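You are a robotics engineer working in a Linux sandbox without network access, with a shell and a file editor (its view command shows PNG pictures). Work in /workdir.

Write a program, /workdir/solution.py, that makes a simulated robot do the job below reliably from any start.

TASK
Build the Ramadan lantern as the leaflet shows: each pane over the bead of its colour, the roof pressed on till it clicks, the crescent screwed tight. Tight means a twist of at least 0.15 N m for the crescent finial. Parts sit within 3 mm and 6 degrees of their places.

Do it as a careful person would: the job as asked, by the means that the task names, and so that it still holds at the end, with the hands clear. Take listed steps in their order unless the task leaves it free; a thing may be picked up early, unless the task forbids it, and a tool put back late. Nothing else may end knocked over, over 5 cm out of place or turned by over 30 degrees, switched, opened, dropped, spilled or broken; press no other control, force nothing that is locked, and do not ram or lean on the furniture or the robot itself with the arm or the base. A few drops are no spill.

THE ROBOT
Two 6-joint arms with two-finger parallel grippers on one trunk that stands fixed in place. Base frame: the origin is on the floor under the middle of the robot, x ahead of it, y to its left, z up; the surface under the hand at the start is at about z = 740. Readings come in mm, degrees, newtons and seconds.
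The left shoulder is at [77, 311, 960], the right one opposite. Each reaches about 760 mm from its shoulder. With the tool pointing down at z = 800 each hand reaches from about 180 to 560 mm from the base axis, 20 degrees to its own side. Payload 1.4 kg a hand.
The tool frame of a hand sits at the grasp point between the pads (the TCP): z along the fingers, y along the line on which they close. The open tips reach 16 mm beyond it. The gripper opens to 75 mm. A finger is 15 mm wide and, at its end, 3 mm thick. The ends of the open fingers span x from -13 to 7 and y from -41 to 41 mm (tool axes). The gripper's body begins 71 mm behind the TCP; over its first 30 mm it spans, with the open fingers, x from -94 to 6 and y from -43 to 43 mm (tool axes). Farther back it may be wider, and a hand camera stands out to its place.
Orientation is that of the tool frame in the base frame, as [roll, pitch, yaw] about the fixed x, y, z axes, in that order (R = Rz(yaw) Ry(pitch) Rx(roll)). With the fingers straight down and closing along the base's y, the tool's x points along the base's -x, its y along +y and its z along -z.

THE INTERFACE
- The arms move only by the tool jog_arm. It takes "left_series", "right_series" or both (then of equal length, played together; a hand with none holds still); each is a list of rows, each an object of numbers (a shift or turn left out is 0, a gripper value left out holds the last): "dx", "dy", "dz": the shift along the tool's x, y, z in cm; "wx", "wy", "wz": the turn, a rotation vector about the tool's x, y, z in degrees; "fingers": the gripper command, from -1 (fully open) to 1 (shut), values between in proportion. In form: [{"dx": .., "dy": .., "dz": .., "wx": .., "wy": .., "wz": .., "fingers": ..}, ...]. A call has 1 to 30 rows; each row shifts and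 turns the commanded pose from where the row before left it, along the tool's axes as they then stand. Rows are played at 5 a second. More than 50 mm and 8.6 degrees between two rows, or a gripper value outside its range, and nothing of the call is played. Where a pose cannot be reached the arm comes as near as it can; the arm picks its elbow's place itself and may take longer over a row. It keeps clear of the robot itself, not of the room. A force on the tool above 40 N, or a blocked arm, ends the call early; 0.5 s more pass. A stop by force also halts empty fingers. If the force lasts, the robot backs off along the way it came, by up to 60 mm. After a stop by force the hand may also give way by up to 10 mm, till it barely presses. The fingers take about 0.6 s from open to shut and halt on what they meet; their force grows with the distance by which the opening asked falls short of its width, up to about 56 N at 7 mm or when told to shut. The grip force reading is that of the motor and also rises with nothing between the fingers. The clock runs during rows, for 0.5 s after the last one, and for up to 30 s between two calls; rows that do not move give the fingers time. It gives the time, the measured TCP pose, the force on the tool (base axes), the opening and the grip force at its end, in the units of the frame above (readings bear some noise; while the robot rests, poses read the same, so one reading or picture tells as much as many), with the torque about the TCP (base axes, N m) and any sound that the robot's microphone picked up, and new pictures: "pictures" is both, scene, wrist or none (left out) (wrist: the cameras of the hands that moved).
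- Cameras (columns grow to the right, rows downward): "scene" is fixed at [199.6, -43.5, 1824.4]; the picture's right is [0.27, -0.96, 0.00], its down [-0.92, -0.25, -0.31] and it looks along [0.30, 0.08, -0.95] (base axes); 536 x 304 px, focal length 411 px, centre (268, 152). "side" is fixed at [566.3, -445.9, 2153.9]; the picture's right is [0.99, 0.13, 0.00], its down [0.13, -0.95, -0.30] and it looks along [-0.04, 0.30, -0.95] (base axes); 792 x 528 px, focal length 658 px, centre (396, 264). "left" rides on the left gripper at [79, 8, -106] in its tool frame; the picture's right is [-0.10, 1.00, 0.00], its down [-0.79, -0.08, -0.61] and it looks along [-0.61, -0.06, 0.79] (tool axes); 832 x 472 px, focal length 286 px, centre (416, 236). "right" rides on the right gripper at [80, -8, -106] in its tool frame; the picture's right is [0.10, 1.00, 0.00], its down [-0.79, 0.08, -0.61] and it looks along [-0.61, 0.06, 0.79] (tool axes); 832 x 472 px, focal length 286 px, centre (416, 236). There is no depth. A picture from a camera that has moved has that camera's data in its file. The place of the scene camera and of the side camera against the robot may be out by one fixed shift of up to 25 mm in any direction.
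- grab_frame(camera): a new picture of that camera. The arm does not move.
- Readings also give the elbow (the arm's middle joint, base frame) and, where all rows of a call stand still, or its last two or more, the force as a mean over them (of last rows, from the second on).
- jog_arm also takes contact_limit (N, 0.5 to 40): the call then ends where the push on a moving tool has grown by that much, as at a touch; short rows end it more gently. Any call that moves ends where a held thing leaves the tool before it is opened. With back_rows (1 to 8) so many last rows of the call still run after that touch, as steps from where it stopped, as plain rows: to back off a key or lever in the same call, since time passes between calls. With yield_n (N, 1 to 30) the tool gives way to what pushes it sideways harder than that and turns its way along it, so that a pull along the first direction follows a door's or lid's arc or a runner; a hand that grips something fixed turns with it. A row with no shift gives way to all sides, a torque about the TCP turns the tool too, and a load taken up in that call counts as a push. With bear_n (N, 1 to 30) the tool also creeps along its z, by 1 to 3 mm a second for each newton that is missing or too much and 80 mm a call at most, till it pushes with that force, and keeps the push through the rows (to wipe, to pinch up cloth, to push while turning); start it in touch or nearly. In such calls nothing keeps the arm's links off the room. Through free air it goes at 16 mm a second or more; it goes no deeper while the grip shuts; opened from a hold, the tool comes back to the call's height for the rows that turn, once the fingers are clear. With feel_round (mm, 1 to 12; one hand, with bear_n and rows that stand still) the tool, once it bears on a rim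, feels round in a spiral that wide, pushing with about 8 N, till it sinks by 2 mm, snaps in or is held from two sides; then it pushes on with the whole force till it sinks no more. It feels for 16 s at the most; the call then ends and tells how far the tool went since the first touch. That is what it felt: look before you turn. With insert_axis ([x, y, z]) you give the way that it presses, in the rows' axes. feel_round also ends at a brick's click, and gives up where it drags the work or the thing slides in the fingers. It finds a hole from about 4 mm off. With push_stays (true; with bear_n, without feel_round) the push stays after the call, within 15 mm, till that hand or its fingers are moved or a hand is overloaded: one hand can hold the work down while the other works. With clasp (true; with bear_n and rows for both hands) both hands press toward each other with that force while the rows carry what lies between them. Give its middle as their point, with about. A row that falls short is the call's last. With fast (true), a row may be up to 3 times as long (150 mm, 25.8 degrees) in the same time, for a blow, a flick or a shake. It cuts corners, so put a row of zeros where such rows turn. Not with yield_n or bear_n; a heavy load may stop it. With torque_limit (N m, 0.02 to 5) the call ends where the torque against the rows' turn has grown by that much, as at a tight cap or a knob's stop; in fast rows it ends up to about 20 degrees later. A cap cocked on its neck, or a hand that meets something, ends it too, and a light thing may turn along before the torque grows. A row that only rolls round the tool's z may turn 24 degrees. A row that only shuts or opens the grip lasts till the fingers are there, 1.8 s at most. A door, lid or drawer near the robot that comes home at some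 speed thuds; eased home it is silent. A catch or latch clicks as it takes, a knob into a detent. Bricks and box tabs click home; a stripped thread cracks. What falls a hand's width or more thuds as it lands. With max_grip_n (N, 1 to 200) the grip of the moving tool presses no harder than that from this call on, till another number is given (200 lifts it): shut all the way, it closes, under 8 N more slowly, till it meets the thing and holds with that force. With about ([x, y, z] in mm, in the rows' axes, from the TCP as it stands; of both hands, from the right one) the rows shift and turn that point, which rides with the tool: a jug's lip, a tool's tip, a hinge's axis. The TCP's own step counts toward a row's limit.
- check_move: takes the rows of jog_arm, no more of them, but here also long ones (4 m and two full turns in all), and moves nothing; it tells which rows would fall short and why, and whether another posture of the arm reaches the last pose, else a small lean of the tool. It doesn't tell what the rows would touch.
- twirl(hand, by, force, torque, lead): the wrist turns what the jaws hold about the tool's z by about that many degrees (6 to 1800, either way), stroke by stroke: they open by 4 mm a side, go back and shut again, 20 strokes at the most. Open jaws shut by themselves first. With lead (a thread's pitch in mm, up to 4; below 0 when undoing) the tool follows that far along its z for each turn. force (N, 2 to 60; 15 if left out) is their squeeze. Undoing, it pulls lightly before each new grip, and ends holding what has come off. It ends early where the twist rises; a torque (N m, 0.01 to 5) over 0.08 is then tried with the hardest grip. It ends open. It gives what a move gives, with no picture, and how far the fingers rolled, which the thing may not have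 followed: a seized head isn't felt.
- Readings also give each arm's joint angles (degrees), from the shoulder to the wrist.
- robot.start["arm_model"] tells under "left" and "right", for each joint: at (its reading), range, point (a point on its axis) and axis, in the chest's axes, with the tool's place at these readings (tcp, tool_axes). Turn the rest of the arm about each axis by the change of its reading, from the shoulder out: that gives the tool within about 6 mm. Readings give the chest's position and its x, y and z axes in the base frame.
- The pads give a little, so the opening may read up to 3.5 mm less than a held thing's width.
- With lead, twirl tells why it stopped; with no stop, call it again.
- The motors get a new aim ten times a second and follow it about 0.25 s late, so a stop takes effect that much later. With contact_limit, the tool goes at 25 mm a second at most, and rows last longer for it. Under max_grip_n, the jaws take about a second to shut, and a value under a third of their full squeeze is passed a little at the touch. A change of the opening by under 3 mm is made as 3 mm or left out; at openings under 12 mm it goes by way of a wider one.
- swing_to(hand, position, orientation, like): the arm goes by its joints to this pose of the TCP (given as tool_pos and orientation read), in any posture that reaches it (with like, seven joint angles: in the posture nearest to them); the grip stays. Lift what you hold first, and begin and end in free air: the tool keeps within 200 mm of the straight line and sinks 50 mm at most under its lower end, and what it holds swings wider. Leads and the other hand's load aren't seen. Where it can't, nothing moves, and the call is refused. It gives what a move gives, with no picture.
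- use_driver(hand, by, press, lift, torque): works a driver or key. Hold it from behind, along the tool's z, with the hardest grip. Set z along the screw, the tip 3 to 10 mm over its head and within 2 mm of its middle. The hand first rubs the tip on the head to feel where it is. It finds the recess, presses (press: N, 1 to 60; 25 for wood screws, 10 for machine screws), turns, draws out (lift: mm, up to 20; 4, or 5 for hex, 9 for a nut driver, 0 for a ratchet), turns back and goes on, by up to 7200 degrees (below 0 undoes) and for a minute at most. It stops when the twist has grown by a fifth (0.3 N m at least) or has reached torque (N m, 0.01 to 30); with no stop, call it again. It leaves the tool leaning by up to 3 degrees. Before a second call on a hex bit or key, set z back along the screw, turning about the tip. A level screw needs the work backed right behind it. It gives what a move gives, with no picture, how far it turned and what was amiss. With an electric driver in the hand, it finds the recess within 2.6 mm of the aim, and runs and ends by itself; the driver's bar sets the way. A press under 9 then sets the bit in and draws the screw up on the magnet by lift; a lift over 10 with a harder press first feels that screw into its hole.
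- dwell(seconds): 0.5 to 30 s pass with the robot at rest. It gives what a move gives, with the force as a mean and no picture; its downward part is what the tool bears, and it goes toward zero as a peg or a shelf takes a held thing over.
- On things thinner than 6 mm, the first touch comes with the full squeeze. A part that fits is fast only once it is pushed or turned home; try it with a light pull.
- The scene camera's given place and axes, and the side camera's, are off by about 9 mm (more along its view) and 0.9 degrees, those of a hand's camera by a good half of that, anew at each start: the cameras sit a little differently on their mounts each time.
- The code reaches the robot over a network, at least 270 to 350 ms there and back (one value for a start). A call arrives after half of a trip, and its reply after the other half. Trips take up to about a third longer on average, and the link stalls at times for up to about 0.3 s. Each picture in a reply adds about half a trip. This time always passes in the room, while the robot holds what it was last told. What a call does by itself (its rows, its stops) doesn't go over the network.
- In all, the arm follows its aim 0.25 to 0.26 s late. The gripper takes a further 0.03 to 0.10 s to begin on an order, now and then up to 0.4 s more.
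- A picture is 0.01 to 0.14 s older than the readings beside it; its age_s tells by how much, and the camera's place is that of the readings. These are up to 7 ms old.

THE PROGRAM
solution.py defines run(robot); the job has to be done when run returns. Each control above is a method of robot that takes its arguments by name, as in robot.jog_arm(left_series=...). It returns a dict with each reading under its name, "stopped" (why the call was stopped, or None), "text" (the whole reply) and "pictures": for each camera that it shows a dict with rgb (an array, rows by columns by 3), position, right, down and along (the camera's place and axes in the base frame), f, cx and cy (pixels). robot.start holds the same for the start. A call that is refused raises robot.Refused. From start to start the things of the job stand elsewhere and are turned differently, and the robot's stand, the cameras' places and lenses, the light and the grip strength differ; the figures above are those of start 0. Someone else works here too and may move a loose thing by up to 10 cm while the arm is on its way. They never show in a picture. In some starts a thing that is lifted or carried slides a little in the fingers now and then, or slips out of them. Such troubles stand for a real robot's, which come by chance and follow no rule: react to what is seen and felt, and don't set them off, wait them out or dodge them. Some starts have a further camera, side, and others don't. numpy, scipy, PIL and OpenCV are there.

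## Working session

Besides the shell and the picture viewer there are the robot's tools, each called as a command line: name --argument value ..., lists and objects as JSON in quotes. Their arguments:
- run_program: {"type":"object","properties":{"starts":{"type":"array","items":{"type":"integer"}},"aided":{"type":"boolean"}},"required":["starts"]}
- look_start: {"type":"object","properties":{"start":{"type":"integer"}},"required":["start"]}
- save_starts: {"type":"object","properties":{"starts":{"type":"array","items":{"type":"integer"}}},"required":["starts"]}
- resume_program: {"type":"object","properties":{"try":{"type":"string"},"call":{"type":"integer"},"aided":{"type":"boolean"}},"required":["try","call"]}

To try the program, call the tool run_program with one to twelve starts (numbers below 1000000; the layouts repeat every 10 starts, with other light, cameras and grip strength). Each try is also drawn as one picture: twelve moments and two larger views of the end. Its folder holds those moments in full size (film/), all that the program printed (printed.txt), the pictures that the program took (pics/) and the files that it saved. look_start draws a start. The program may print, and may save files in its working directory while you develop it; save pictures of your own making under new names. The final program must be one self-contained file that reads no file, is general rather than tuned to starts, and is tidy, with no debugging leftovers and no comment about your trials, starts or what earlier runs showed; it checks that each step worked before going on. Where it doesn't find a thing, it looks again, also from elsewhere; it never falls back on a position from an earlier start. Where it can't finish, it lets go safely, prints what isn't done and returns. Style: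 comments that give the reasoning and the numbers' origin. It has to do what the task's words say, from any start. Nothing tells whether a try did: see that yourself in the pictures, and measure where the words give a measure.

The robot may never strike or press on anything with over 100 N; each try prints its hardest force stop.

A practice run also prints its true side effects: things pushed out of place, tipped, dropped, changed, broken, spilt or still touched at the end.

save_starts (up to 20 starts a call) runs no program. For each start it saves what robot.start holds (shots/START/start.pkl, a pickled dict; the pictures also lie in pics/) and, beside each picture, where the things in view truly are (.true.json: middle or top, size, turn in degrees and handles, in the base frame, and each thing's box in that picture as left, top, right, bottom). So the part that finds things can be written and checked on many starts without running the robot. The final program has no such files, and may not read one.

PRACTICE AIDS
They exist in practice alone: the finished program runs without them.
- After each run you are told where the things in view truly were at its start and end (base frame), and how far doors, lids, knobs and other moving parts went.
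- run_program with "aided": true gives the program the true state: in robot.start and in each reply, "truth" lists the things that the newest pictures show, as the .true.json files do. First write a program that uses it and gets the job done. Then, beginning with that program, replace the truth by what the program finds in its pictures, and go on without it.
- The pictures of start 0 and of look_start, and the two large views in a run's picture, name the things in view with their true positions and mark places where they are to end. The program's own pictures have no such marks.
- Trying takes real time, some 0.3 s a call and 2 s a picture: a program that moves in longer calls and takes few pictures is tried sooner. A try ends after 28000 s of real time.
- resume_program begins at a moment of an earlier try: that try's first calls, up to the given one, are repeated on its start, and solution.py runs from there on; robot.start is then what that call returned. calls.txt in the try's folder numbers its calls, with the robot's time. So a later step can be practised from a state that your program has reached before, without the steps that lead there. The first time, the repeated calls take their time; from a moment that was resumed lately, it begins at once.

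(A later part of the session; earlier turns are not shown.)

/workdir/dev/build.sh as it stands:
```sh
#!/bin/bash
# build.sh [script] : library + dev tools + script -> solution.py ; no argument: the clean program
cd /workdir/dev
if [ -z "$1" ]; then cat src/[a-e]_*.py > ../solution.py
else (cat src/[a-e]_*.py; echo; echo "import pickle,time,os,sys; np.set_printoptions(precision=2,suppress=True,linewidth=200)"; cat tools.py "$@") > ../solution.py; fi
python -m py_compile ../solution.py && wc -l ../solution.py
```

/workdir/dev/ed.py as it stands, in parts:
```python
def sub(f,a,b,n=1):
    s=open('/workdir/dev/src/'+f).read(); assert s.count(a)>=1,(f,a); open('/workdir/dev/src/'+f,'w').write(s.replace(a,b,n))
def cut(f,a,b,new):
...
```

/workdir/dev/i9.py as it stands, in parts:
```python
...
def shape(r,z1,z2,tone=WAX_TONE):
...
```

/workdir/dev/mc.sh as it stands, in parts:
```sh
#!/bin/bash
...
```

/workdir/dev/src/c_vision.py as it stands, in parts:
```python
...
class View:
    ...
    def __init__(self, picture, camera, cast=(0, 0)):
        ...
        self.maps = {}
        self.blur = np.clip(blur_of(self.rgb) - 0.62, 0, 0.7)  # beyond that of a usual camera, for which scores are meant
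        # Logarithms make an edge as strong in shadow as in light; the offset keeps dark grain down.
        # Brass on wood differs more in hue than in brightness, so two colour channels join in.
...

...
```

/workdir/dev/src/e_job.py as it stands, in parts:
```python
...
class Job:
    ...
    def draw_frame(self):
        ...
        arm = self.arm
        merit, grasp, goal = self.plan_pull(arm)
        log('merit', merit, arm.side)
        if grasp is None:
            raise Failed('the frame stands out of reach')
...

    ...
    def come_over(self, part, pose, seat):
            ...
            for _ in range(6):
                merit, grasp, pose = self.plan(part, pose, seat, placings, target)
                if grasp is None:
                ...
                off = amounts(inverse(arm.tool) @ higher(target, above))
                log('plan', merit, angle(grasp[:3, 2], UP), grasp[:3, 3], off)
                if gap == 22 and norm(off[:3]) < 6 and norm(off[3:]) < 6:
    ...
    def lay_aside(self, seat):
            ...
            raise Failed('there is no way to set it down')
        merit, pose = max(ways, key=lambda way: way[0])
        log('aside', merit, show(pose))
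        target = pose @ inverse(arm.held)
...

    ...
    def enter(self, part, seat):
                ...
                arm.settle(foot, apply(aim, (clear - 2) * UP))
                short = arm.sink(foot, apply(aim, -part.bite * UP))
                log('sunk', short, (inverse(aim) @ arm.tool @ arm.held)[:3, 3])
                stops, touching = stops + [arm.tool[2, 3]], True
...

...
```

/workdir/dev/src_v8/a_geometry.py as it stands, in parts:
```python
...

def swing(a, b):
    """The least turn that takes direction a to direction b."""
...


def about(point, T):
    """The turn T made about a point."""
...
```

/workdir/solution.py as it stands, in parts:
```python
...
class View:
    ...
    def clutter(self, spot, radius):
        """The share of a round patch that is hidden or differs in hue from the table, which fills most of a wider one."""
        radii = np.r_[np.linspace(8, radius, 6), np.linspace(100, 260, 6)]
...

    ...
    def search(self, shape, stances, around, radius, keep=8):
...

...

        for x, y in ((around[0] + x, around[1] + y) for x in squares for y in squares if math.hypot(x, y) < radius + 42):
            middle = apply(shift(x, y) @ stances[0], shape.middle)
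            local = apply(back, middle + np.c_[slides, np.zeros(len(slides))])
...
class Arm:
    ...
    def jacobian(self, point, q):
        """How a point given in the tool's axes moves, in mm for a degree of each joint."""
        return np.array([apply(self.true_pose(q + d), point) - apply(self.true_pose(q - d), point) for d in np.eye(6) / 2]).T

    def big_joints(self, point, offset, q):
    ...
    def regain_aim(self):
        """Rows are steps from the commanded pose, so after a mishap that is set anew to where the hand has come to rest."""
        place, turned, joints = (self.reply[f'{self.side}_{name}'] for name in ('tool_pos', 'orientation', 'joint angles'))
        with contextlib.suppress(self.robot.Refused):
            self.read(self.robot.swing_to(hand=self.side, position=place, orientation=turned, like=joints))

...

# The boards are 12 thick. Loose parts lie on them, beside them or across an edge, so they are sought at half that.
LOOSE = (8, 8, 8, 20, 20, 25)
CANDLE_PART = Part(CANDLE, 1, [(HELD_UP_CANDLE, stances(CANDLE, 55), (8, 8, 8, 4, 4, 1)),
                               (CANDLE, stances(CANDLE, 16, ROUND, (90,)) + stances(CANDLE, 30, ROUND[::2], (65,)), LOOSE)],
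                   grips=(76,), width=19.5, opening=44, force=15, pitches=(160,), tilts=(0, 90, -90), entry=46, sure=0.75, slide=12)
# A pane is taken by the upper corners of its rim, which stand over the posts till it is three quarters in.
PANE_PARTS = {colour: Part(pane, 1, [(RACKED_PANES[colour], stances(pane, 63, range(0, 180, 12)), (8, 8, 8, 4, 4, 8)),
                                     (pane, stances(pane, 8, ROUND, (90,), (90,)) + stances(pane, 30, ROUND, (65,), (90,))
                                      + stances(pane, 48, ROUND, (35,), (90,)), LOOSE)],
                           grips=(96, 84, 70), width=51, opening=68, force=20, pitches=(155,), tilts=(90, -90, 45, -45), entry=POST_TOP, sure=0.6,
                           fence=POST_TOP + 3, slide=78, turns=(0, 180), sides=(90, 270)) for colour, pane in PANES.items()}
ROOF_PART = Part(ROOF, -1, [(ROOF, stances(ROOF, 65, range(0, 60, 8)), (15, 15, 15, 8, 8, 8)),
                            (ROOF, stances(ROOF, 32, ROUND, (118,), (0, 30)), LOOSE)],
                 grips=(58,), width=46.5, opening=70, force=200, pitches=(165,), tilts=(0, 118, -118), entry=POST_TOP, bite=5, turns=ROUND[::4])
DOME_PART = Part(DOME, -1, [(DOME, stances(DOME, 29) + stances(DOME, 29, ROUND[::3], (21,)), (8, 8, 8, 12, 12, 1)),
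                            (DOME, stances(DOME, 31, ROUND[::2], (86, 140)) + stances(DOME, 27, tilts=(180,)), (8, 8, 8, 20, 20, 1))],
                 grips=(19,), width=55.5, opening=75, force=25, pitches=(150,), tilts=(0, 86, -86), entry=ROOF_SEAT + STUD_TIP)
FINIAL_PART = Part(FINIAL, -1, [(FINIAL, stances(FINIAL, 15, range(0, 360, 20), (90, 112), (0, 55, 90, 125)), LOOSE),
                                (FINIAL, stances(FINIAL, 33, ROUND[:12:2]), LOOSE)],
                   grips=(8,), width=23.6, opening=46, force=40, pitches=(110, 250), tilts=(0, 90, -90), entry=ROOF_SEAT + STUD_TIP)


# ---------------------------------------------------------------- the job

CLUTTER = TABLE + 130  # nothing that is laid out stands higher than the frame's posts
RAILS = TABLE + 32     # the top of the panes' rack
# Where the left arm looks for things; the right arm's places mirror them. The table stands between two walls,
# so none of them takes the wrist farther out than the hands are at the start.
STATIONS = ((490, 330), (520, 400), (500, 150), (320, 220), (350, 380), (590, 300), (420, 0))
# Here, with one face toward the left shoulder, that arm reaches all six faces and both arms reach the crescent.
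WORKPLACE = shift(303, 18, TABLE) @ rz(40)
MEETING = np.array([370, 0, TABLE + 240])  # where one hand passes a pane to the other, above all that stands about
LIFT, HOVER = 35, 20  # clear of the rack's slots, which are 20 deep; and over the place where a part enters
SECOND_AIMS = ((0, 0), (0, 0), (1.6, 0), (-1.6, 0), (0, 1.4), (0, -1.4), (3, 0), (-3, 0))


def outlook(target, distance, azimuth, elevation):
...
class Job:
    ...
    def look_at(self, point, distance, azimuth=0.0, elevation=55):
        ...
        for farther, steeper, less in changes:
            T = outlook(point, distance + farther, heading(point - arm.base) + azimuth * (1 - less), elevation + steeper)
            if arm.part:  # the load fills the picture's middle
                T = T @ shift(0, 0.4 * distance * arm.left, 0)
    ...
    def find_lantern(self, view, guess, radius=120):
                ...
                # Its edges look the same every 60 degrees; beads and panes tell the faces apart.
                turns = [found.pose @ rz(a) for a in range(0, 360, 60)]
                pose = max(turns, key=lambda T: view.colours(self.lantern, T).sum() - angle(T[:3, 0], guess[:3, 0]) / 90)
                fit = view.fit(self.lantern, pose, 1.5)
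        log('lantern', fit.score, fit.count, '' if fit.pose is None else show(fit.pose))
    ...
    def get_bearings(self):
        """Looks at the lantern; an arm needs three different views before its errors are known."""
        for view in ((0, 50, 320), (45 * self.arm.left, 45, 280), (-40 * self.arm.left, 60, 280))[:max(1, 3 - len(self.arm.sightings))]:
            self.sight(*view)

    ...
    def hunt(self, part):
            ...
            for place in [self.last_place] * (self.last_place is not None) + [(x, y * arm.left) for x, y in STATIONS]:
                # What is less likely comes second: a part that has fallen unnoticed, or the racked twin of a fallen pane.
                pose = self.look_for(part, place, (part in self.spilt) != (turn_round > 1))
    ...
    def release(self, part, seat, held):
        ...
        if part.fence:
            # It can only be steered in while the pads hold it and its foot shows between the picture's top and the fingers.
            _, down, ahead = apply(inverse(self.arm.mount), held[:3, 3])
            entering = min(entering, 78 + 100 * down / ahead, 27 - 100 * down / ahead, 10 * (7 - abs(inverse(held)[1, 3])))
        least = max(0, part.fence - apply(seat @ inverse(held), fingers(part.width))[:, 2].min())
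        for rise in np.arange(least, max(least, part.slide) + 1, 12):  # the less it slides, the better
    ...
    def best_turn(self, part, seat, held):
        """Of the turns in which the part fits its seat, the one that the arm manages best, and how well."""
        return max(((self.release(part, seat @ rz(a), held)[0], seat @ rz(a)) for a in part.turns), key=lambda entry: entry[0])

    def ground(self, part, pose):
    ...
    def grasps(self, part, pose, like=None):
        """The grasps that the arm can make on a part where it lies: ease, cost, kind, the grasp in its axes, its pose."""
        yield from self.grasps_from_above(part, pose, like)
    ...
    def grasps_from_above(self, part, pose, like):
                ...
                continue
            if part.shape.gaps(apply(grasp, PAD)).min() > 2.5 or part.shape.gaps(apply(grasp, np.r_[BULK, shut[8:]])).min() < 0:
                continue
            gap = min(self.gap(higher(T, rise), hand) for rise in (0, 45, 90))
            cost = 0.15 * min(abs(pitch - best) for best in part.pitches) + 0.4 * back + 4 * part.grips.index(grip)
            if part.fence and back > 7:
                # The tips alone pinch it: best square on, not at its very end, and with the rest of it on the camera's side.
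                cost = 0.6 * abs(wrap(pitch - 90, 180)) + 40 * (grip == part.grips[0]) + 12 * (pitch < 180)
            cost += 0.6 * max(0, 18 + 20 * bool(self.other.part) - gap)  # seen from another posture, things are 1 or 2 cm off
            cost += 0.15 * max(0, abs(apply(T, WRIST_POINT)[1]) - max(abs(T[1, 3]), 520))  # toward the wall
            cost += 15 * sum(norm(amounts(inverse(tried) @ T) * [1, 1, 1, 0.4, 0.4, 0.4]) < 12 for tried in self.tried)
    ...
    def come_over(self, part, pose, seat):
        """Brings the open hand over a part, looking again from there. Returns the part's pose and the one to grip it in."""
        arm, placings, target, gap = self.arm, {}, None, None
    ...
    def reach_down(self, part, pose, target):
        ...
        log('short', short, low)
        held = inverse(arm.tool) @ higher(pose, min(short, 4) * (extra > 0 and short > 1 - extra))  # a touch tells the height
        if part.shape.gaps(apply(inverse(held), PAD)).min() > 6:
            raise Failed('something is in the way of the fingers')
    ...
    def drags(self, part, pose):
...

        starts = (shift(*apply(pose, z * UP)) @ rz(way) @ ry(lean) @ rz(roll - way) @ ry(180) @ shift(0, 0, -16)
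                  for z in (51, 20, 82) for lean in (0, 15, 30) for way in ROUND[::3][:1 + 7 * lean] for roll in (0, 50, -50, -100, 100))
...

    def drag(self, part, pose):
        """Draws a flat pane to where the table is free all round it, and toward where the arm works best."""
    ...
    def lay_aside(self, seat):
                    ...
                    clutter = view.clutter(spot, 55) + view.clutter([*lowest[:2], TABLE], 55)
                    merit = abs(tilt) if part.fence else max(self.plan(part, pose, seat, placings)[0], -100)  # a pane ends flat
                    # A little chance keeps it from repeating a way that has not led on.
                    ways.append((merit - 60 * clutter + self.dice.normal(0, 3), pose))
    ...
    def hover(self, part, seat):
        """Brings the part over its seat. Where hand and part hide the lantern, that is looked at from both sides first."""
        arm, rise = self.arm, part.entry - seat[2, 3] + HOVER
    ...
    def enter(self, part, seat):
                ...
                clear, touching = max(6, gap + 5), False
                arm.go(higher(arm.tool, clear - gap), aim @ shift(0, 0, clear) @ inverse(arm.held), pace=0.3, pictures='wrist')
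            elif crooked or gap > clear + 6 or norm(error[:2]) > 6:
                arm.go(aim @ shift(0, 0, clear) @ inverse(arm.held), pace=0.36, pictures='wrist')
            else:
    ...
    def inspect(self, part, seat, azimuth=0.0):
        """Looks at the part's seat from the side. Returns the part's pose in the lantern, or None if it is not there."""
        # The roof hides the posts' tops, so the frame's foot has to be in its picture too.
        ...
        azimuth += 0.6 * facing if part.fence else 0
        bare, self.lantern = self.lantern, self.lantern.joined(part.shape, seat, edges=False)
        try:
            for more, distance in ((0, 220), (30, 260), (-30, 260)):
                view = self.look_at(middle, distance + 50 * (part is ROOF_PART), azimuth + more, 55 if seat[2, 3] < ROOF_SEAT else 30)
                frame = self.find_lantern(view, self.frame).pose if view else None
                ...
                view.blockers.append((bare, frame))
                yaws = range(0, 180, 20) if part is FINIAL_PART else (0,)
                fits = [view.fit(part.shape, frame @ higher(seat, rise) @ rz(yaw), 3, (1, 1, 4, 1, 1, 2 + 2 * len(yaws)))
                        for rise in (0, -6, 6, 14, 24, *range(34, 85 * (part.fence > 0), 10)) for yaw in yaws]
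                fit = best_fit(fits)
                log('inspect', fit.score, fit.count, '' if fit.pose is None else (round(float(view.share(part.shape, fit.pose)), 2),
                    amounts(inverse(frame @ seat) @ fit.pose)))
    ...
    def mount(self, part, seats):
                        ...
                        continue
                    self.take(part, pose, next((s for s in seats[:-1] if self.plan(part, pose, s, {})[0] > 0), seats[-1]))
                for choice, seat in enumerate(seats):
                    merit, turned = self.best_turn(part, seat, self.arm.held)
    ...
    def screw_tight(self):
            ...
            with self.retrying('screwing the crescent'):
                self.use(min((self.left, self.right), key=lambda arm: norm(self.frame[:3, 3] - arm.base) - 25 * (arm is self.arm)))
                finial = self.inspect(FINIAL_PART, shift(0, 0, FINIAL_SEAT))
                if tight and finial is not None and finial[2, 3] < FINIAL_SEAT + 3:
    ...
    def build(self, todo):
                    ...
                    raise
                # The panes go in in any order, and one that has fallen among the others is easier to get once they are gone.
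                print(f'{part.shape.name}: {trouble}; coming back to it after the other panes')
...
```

```bash
cd /workdir/dev; cp -r src src_v9a; cat > ed10.py <<'E'
from ed import *
sub(C,"""        self.blur = np.clip(blur_of(self.rgb) - 0.62, 0, 0.7)  # beyond that of a usual camera, for which scores are meant
""","""        self.blur = np.clip(blur_of(self.rgb) - 0.62, 0, 0.7)  # the scores are meant for a usual lens, with 0.62
""")
sub(C,'''"""The share of a round patch that is hidden or differs in hue from the table, which fills most of a wider one."""''',
'''"""The share of a round patch that is hidden or differs in hue from the table, which fills most of the view."""''')
sub(C,"""        for x, y in ((around[0] + x, around[1] + y) for x in squares for y in squares if math.hypot(x, y) < radius + 42):
""","""        for x, y in (np.add(around, (x, y)) for x in squares for y in squares if math.hypot(x, y) < radius + 42):
""")
sub(D,"""        return np.array([apply(self.true_pose(q + d), point) - apply(self.true_pose(q - d), point) for d in np.eye(6) / 2]).T
""","""        return np.transpose([apply(self.true_pose(q + half), point) - apply(self.true_pose(q - half), point)
                             for half in np.eye(6) / 2])
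""")
sub(D,'''        """Rows are steps from the commanded pose, so after a mishap that is set anew to where the hand has come to rest."""
        place, turned, joints = (self.reply[f'{self.side}_{name}'] for name in ('tool_pos', 'orientation', 'joint angles'))
''','''        """Rows are steps from the commanded pose, so after a mishap that is set anew to where the hand rests."""
        place, turned, joints = (self.reply[self.side + name] for name in ('_tool_pos', '_orientation', '_joint angles'))
''')
sub(D,"(self.reply[self.side + name] for name in ('_tool_pos', '_orientation', '_joint angles'))","(self.reply[self.side + key] for key in ('_tool_pos', '_orientation', '_joint angles'))")
cut(J,"# The boards are 12 thick.","\n\n# ---------------------------------------------------------------- the job",'''# The boards are 12 thick. Loose parts lie on them, beside them or across an edge, so they are sought at half that.
# Openings leave 8 to 12 on each side of a part; forces hold it without marring it, and the roof has to be pressed.
LOOSE = (8, 8, 8, 20, 20, 25)  # the doubt about a part that lies
CANDLE_PART = Part(
    CANDLE, 1,
    [(HELD_UP_CANDLE, stances(CANDLE, 55), (8, 8, 8, 4, 4, 1)),
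     (CANDLE, stances(CANDLE, 16, ROUND, (90,)) + stances(CANDLE, 30, ROUND[::2], (65,)), LOOSE)],
    grips=(76,), width=19.5, opening=44, force=25, pitches=(160,), tilts=(0, 90, -90),
    entry=46, sure=0.75, slide=12, halt=15)
# A pane is taken by the upper corners of its rim, which stand over the posts till it is three quarters in.
PANE_PARTS = {colour: Part(
    pane, 1,
    [(RACKED_PANES[colour], stances(pane, 63, range(0, 180, 12)), (8, 8, 8, 4, 4, 8)),
     (pane, [T for z, tilt in ((8, 90), (30, 65), (48, 35)) for T in stances(pane, z, ROUND, (tilt,), (90,))], LOOSE)],
    grips=(96, 84, 70), width=51, opening=68, force=20, pitches=(155,), tilts=(90, -90, 45, -45),
    entry=POST_TOP, sure=0.6, fence=POST_TOP + 3, slide=78, turns=(0, 180), sides=(90, 270))
    for colour, pane in PANES.items()}
ROOF_PART = Part(
    ROOF, -1,
    [(ROOF, stances(ROOF, 65, range(0, 60, 8)), (15, 15, 15, 8, 8, 8)),
     (ROOF, stances(ROOF, 32, ROUND, (118,), (0, 30)), LOOSE)],
    grips=(58,), width=46.5, opening=70, force=200, pitches=(165,), tilts=(0, 118, -118),
    entry=POST_TOP, bite=5, halt=8, turns=ROUND[::4])
DOME_PART = Part(
    DOME, -1,
    [(DOME, stances(DOME, 29) + stances(DOME, 29, ROUND[::3], (21,)), (8, 8, 8, 12, 12, 1)),
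     (DOME, stances(DOME, 31, ROUND[::2], (86, 140)) + stances(DOME, 27, tilts=(180,)), (8, 8, 8, 20, 20, 1))],
    grips=(19,), width=55.5, opening=75, force=25, pitches=(150,), tilts=(0, 86, -86),
    entry=ROOF_SEAT + STUD_TIP)
FINIAL_PART = Part(
    FINIAL, -1,
    [(FINIAL, stances(FINIAL, 15, range(0, 360, 20), (90, 112), (0, 55, 90, 125)), LOOSE),
     (FINIAL, stances(FINIAL, 33, ROUND[:12:2]), LOOSE)],
    grips=(8,), width=23.6, opening=46, force=40, pitches=(110, 250), tilts=(0, 90, -90),
    entry=ROOF_SEAT + STUD_TIP)
''')
sub(J,"""            T = outlook(point, distance + farther, heading(point - arm.base) + azimuth * (1 - less), elevation + steeper)
""","""            bearing = heading(point - arm.base) + azimuth * (1 - less)
            T = outlook(point, distance + farther, bearing, elevation + steeper)
""")
sub(J,"""                turns = [found.pose @ rz(a) for a in range(0, 360, 60)]
                pose = max(turns, key=lambda T: view.colours(self.lantern, T).sum() - angle(T[:3, 0], guess[:3, 0]) / 90)
""","""                pose = max((found.pose @ rz(a) for a in range(0, 360, 60)),
                           key=lambda T: view.colours(self.lantern, T).sum() - angle(T[:3, 0], guess[:3, 0]) / 90)
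""")
sub(J,"""        for view in ((0, 50, 320), (45 * self.arm.left, 45, 280), (-40 * self.arm.left, 60, 280))[:max(1, 3 - len(self.arm.sightings))]:
""","""        views = ((0, 50, 320), (45 * self.arm.left, 45, 280), (-40 * self.arm.left, 60, 280))
        for view in views[:max(1, 3 - len(self.arm.sightings))]:
""")
sub(J,"# What is less likely comes second: a part that has fallen unnoticed, or the racked twin of a fallen pane.",
"# What is less likely comes second: a part that fell unnoticed, or the racked twin of a fallen pane.")
sub(J,"""            # It can only be steered in while the pads hold it and its foot shows between the picture's top and the fingers.
            _, down, ahead = apply(inverse(self.arm.mount), held[:3, 3])
            entering = min(entering, 78 + 100 * down / ahead, 27 - 100 * down / ahead, 10 * (7 - abs(inverse(held)[1, 3])))
""","""            # To steer it in, the pads have to hold it and its foot must show between the picture's top and the fingers.
            _, down, ahead = apply(inverse(self.arm.mount), held[:3, 3])
            row = 100 * down / ahead
            entering = min(entering, row + 78, 27 - row, 10 * (7 - abs(inverse(held)[1, 3])))
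""")
sub(J,"""        return max(((self.release(part, seat @ rz(a), held)[0], seat @ rz(a)) for a in part.turns), key=lambda entry: entry[0])
""","""        seats = [seat @ rz(a) for a in part.turns]
        return max(((self.release(part, turned, held)[0], turned) for turned in seats), key=lambda entry: entry[0])
""")
sub(J,'''"""The grasps that the arm can make on a part where it lies: ease, cost, kind, the grasp in its axes, its pose."""''',
'''"""The grasps that the arm can make on a part: ease, cost, kind, the grasp in its axes, and its pose."""''')
sub(J,"""            if part.shape.gaps(apply(grasp, PAD)).min() > 2.5 or part.shape.gaps(apply(grasp, np.r_[BULK, shut[8:]])).min() < 0:
                continue
""","""            pads, rest = (part.shape.gaps(apply(grasp, points)).min() for points in (PAD, np.r_[BULK, shut[8:]]))
            if pads > 2.5 or rest < 0:  # the pads have to reach it, and nothing else of the hand may
                continue
""")
sub(J,"# The tips alone pinch it: best square on, not at its very end, and with the rest of it on the camera's side.",
"# The tips alone pinch it: best square on, not at its very end, with the rest on the camera's side.")
sub(J,"""            cost += 0.6 * max(0, 18 + 20 * bool(self.other.part) - gap)  # seen from another posture, things are 1 or 2 cm off
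""","""            cost += 0.6 * max(0, 18 + 20 * bool(self.other.part) - gap)  # other postures see things 1 or 2 cm off
""")
sub(J,'''"""Brings the open hand over a part, looking again from there. Returns the part's pose and the one to grip it in."""''',
'''"""Brings the open hand over a part and looks again. Returns the part's pose and the tool's for gripping it."""''')
sub(J,"""        held = inverse(arm.tool) @ higher(pose, min(short, 4) * (extra > 0 and short > 1 - extra))  # a touch tells the height
""","""        touched = extra > 0 and short > 1 - extra  # that tells the height better than the picture did
        held = inverse(arm.tool) @ higher(pose, min(short, 4) * touched)
""")
cut(J,"        starts = (shift(*apply(pose, z * UP))","    def drag(","""        leans = [(0, 0), *itertools.product((15, 30), ROUND[::3])]
        starts = (shift(*apply(pose, z * UP)) @ rz(way) @ ry(lean) @ rz(roll - way) @ ry(180) @ shift(0, 0, -16)
                  for z in (51, 20, 82) for lean, way in leans for roll in (0, 50, -50, -100, 100))
        T = max(starts, key=lambda T: min(leeway(T), 20) - 0.2 * angle(T[:3, 2], -UP))
        moves = [shift(*apply(rz(way), [80, 0, 0])) for way in ROUND[::2]]
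        return [(T, move) for move in moves
                if min(leeway(T), leeway(move @ T)) > 2 and self.gap(move @ T, 16 * UP[None]) > 50]

""")
sub(J,"""                    merit = abs(tilt) if part.fence else max(self.plan(part, pose, seat, placings)[0], -100)  # a pane ends flat
""","""                    # A pane ends up flat in any case, so it is best laid flat.
                    merit = abs(tilt) if part.fence else max(self.plan(part, pose, seat, placings)[0], -100)
""")
sub(J,'''"""Brings the part over its seat. Where hand and part hide the lantern, that is looked at from both sides first."""''',
'''"""Brings the part over its seat. Where it hides the lantern, that is looked at from both sides first."""''')
sub(J,"""                arm.go(higher(arm.tool, clear - gap), aim @ shift(0, 0, clear) @ inverse(arm.held), pace=0.3, pictures='wrist')
""","""                arm.go(higher(arm.tool, clear - gap), aim @ shift(0, 0, clear) @ inverse(arm.held),
                       pace=0.3, pictures='wrist')
""")
sub(J,'''"""Looks at the part's seat from the side. Returns the part's pose in the lantern, or None if it is not there."""''',
'''"""Looks at a seat from the side. Returns the part's pose in the lantern, or None if it is not there."""''')
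sub(J,"""        bare, self.lantern = self.lantern, self.lantern.joined(part.shape, seat, edges=False)
""","""        elevation, farther = 55 if seat[2, 3] < ROOF_SEAT else 30, 50 * (part is ROOF_PART)
        yaws = range(0, 180, 20) if part is FINIAL_PART else (0,)
        rises = (0, -6, 6, 14, 24, *range(34, 85 if part.fence else 0, 10))  # a pane may hang high in its grooves
        bare, self.lantern = self.lantern, self.lantern.joined(part.shape, seat, edges=False)
""")
sub(J,"self.look_at(middle, distance + 50 * (part is ROOF_PART), azimuth + more, 55 if seat[2, 3] < ROOF_SEAT else 30)","self.look_at(middle, distance + farther, azimuth + more, elevation)")
cut(J,"""                yaws = range(0, 180, 20) if part is FINIAL_PART else (0,)
                fits""","                log('inspect'","""                starts = [frame @ higher(seat, rise) @ rz(yaw) for rise in rises for yaw in yaws]
                fit = best_fit(view.fit(part.shape, T, 3, (1, 1, 4, 1, 1, 2 + 2 * len(yaws))) for T in starts)
""")
sub(J,"""                    self.take(part, pose, next((s for s in seats[:-1] if self.plan(part, pose, s, {})[0] > 0), seats[-1]))
""","""                    suited = (seat for seat in seats[:-1] if self.plan(part, pose, seat, {})[0] > 0)
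                    self.take(part, pose, next(suited, seats[-1]))
""")
sub(J,"""                self.use(min((self.left, self.right), key=lambda arm: norm(self.frame[:3, 3] - arm.base) - 25 * (arm is self.arm)))
""","""                near, far = (norm(self.frame[:3, 3] - arm.base) for arm in (self.arm, self.other))
                self.use(self.other if far < near - 25 else self.arm)
""")
sub(J,"near, far = (norm(self.frame[:3, 3] - arm.base) for arm in (self.arm, self.other))\n                self.use(self.other if far < near - 25 else self.arm)",
"own, others = (norm(self.frame[:3, 3] - arm.base) for arm in (self.arm, self.other))\n                self.use(self.other if others < own - 25 else self.arm)")
sub(J,"# The panes go in in any order, and one that has fallen among the others is easier to get once they are gone.",
"# The panes' order is free, and one that has fallen among the others is easier to get when they are gone.")
sub(J,"is easier to get when they are gone.","is easier to get after them.")
E
python ed10.py; for f in src/*.py; do awk -v f=$f 'length>120 && !/^ *log\(/{print f":"NR": "length": "$0}' $f; done; python strip.py
cat > unused.py <<'E'
import ast,collections
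src=open('/workdir/solution.py').read(); t=ast.parse(src)
for f in ast.walk(t):
    if isinstance(f,ast.FunctionDef):
        st=collections.Counter(n.id for n in ast.walk(f) if isinstance(n,ast.Name) and isinstance(n.ctx,ast.Store)); ld={n.id for n in ast.walk(f) if isinstance(n,ast.Name) and isinstance(n.ctx,ast.Load)}
        u=[k for k in list(st)+[a.arg for a in f.args.args] if k not in ld and k not in('_','self')]
        if u: print(f.name,f.lineno,u)
used={n.id for n in ast.walk(t) if isinstance(n,ast.Name) and isinstance(n.ctx,ast.Load)}|{n.attr for n in ast.walk(t) if isinstance(n,ast.Attribute) and isinstance(n.ctx,ast.Load)}
for n in ast.walk(t):
    if isinstance(n,(ast.FunctionDef,ast.ClassDef)) and n.name not in used and not n.name.startswith('__'): print('def',n.name)
    if isinstance(n,ast.Attribute) and isinstance(n.ctx,ast.Store) and n.attr not in used: print('attr',n.attr)
for s in t.body:
    for n in ast.walk(s):
        if isinstance(s,ast.Assign) and isinstance(n,ast.Name) and isinstance(n.ctx,ast.Store) and n.id not in used: print('global',n.id)
    if isinstance(s,(ast.Import,ast.ImportFrom)):
        for a in s.names:
            if (a.asname or a.name) not in used: print('import',a.name)
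E
python unused.py
```

```text
2002 lines; longest 120
draw_frame 1267 ['merit']
come_over 1488 ['merit']
enter 1689 ['short']
def swing
```

```bash
cd /workdir/dev; cat > ed11.py <<'E'
from ed import *
cut(A,"def swing(a, b):","def about(","")
sub(J,"""        merit, grasp, goal = self.plan_pull(arm)
        log('merit', merit, arm.side)
""","""        _, grasp, goal = self.plan_pull(arm)
        log('merit', _, arm.side)
""")
sub(J,"merit, grasp, pose = self.plan(part, pose, seat, placings, target)","_, grasp, pose = self.plan(part, pose, seat, placings, target)")
sub(J,"log('plan', merit, ","log('plan', _, ")
sub(J,"""                short = arm.sink(foot, apply(aim, -part.bite * UP))
                log('sunk', short, (inverse""","""                arm.sink(foot, apply(aim, -part.bite * UP))
                log('sunk', (inverse""")
sub(J,"merit, pose = max(ways, key=lambda way: way[0])\n        log('aside', merit, show(pose))","_, pose = max(ways, key=lambda way: way[0])\n        log('aside', _, show(pose))")
E
python ed11.py; grep -n 'swing(' src/*.py *.py | head -3; python strip.py; python unused.py; (time ./mc.sh 0 9 blue candle roof dome finial) 2>&1
```

```text
clean_v7.py:106:def swing(a, b):
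ed11.py:2:cut(A,"def swing(a, b):","def about(","")
1996 lines; longest 120
0: 2 laid candle|1 passed from left|1 laid roof|1 The lantern is built.| 0
1: 1 laid candle|1 passed from left|1 laid dome|1 laid finial|1 The lantern is built.| 0
2: 1 laid candle|2 blue pane: the fingers missed it|1 drag|1 passed from left|1 laid dome|1 The lantern is built.| 0
3: 1 laid candle|2 blue pane: the fingers missed it|1 drag|1 passed from left|1 laid blue pane|1 laid roof|1 laid finial|1 The lantern is built.| 0
4: 1 laid candle|2 blue pane: the fingers missed it|1 drag|1 passed from left|1 laid roof|1 laid dome|1 The lantern is built.| 1
5: 2 laid candle|1 passed from left|3 roof: the lantern is not where it was|1 laid roof|1 laid dome|1 The lantern is built.| 1
6: 1 Stopped, as it lies out of reach. Not done: candle, red pane, red pane, green pane, green pane, blue pane, blue pane, roof, dome, finial, screwing.| 0
7: 1 laid candle|1 passed from left|1 laid roof|1 laid dome|1 The lantern is built.| 0
8: 1 laid candle|1 drag|1 passed from right|1 laid roof|1 laid dome|1 The lantern is built.| 0
9: 1 passed from left|1 Stopped, as it lies out of reach. Not done: dome, finial, screwing.| 0

real	4m19.872s
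user	8m1.287s
sys	0m1.979s
```

```bash
cd /workdir/dev; cp -r src src_v9; ./build.sh x_full.py
```

```text
2136 ../solution.py
```

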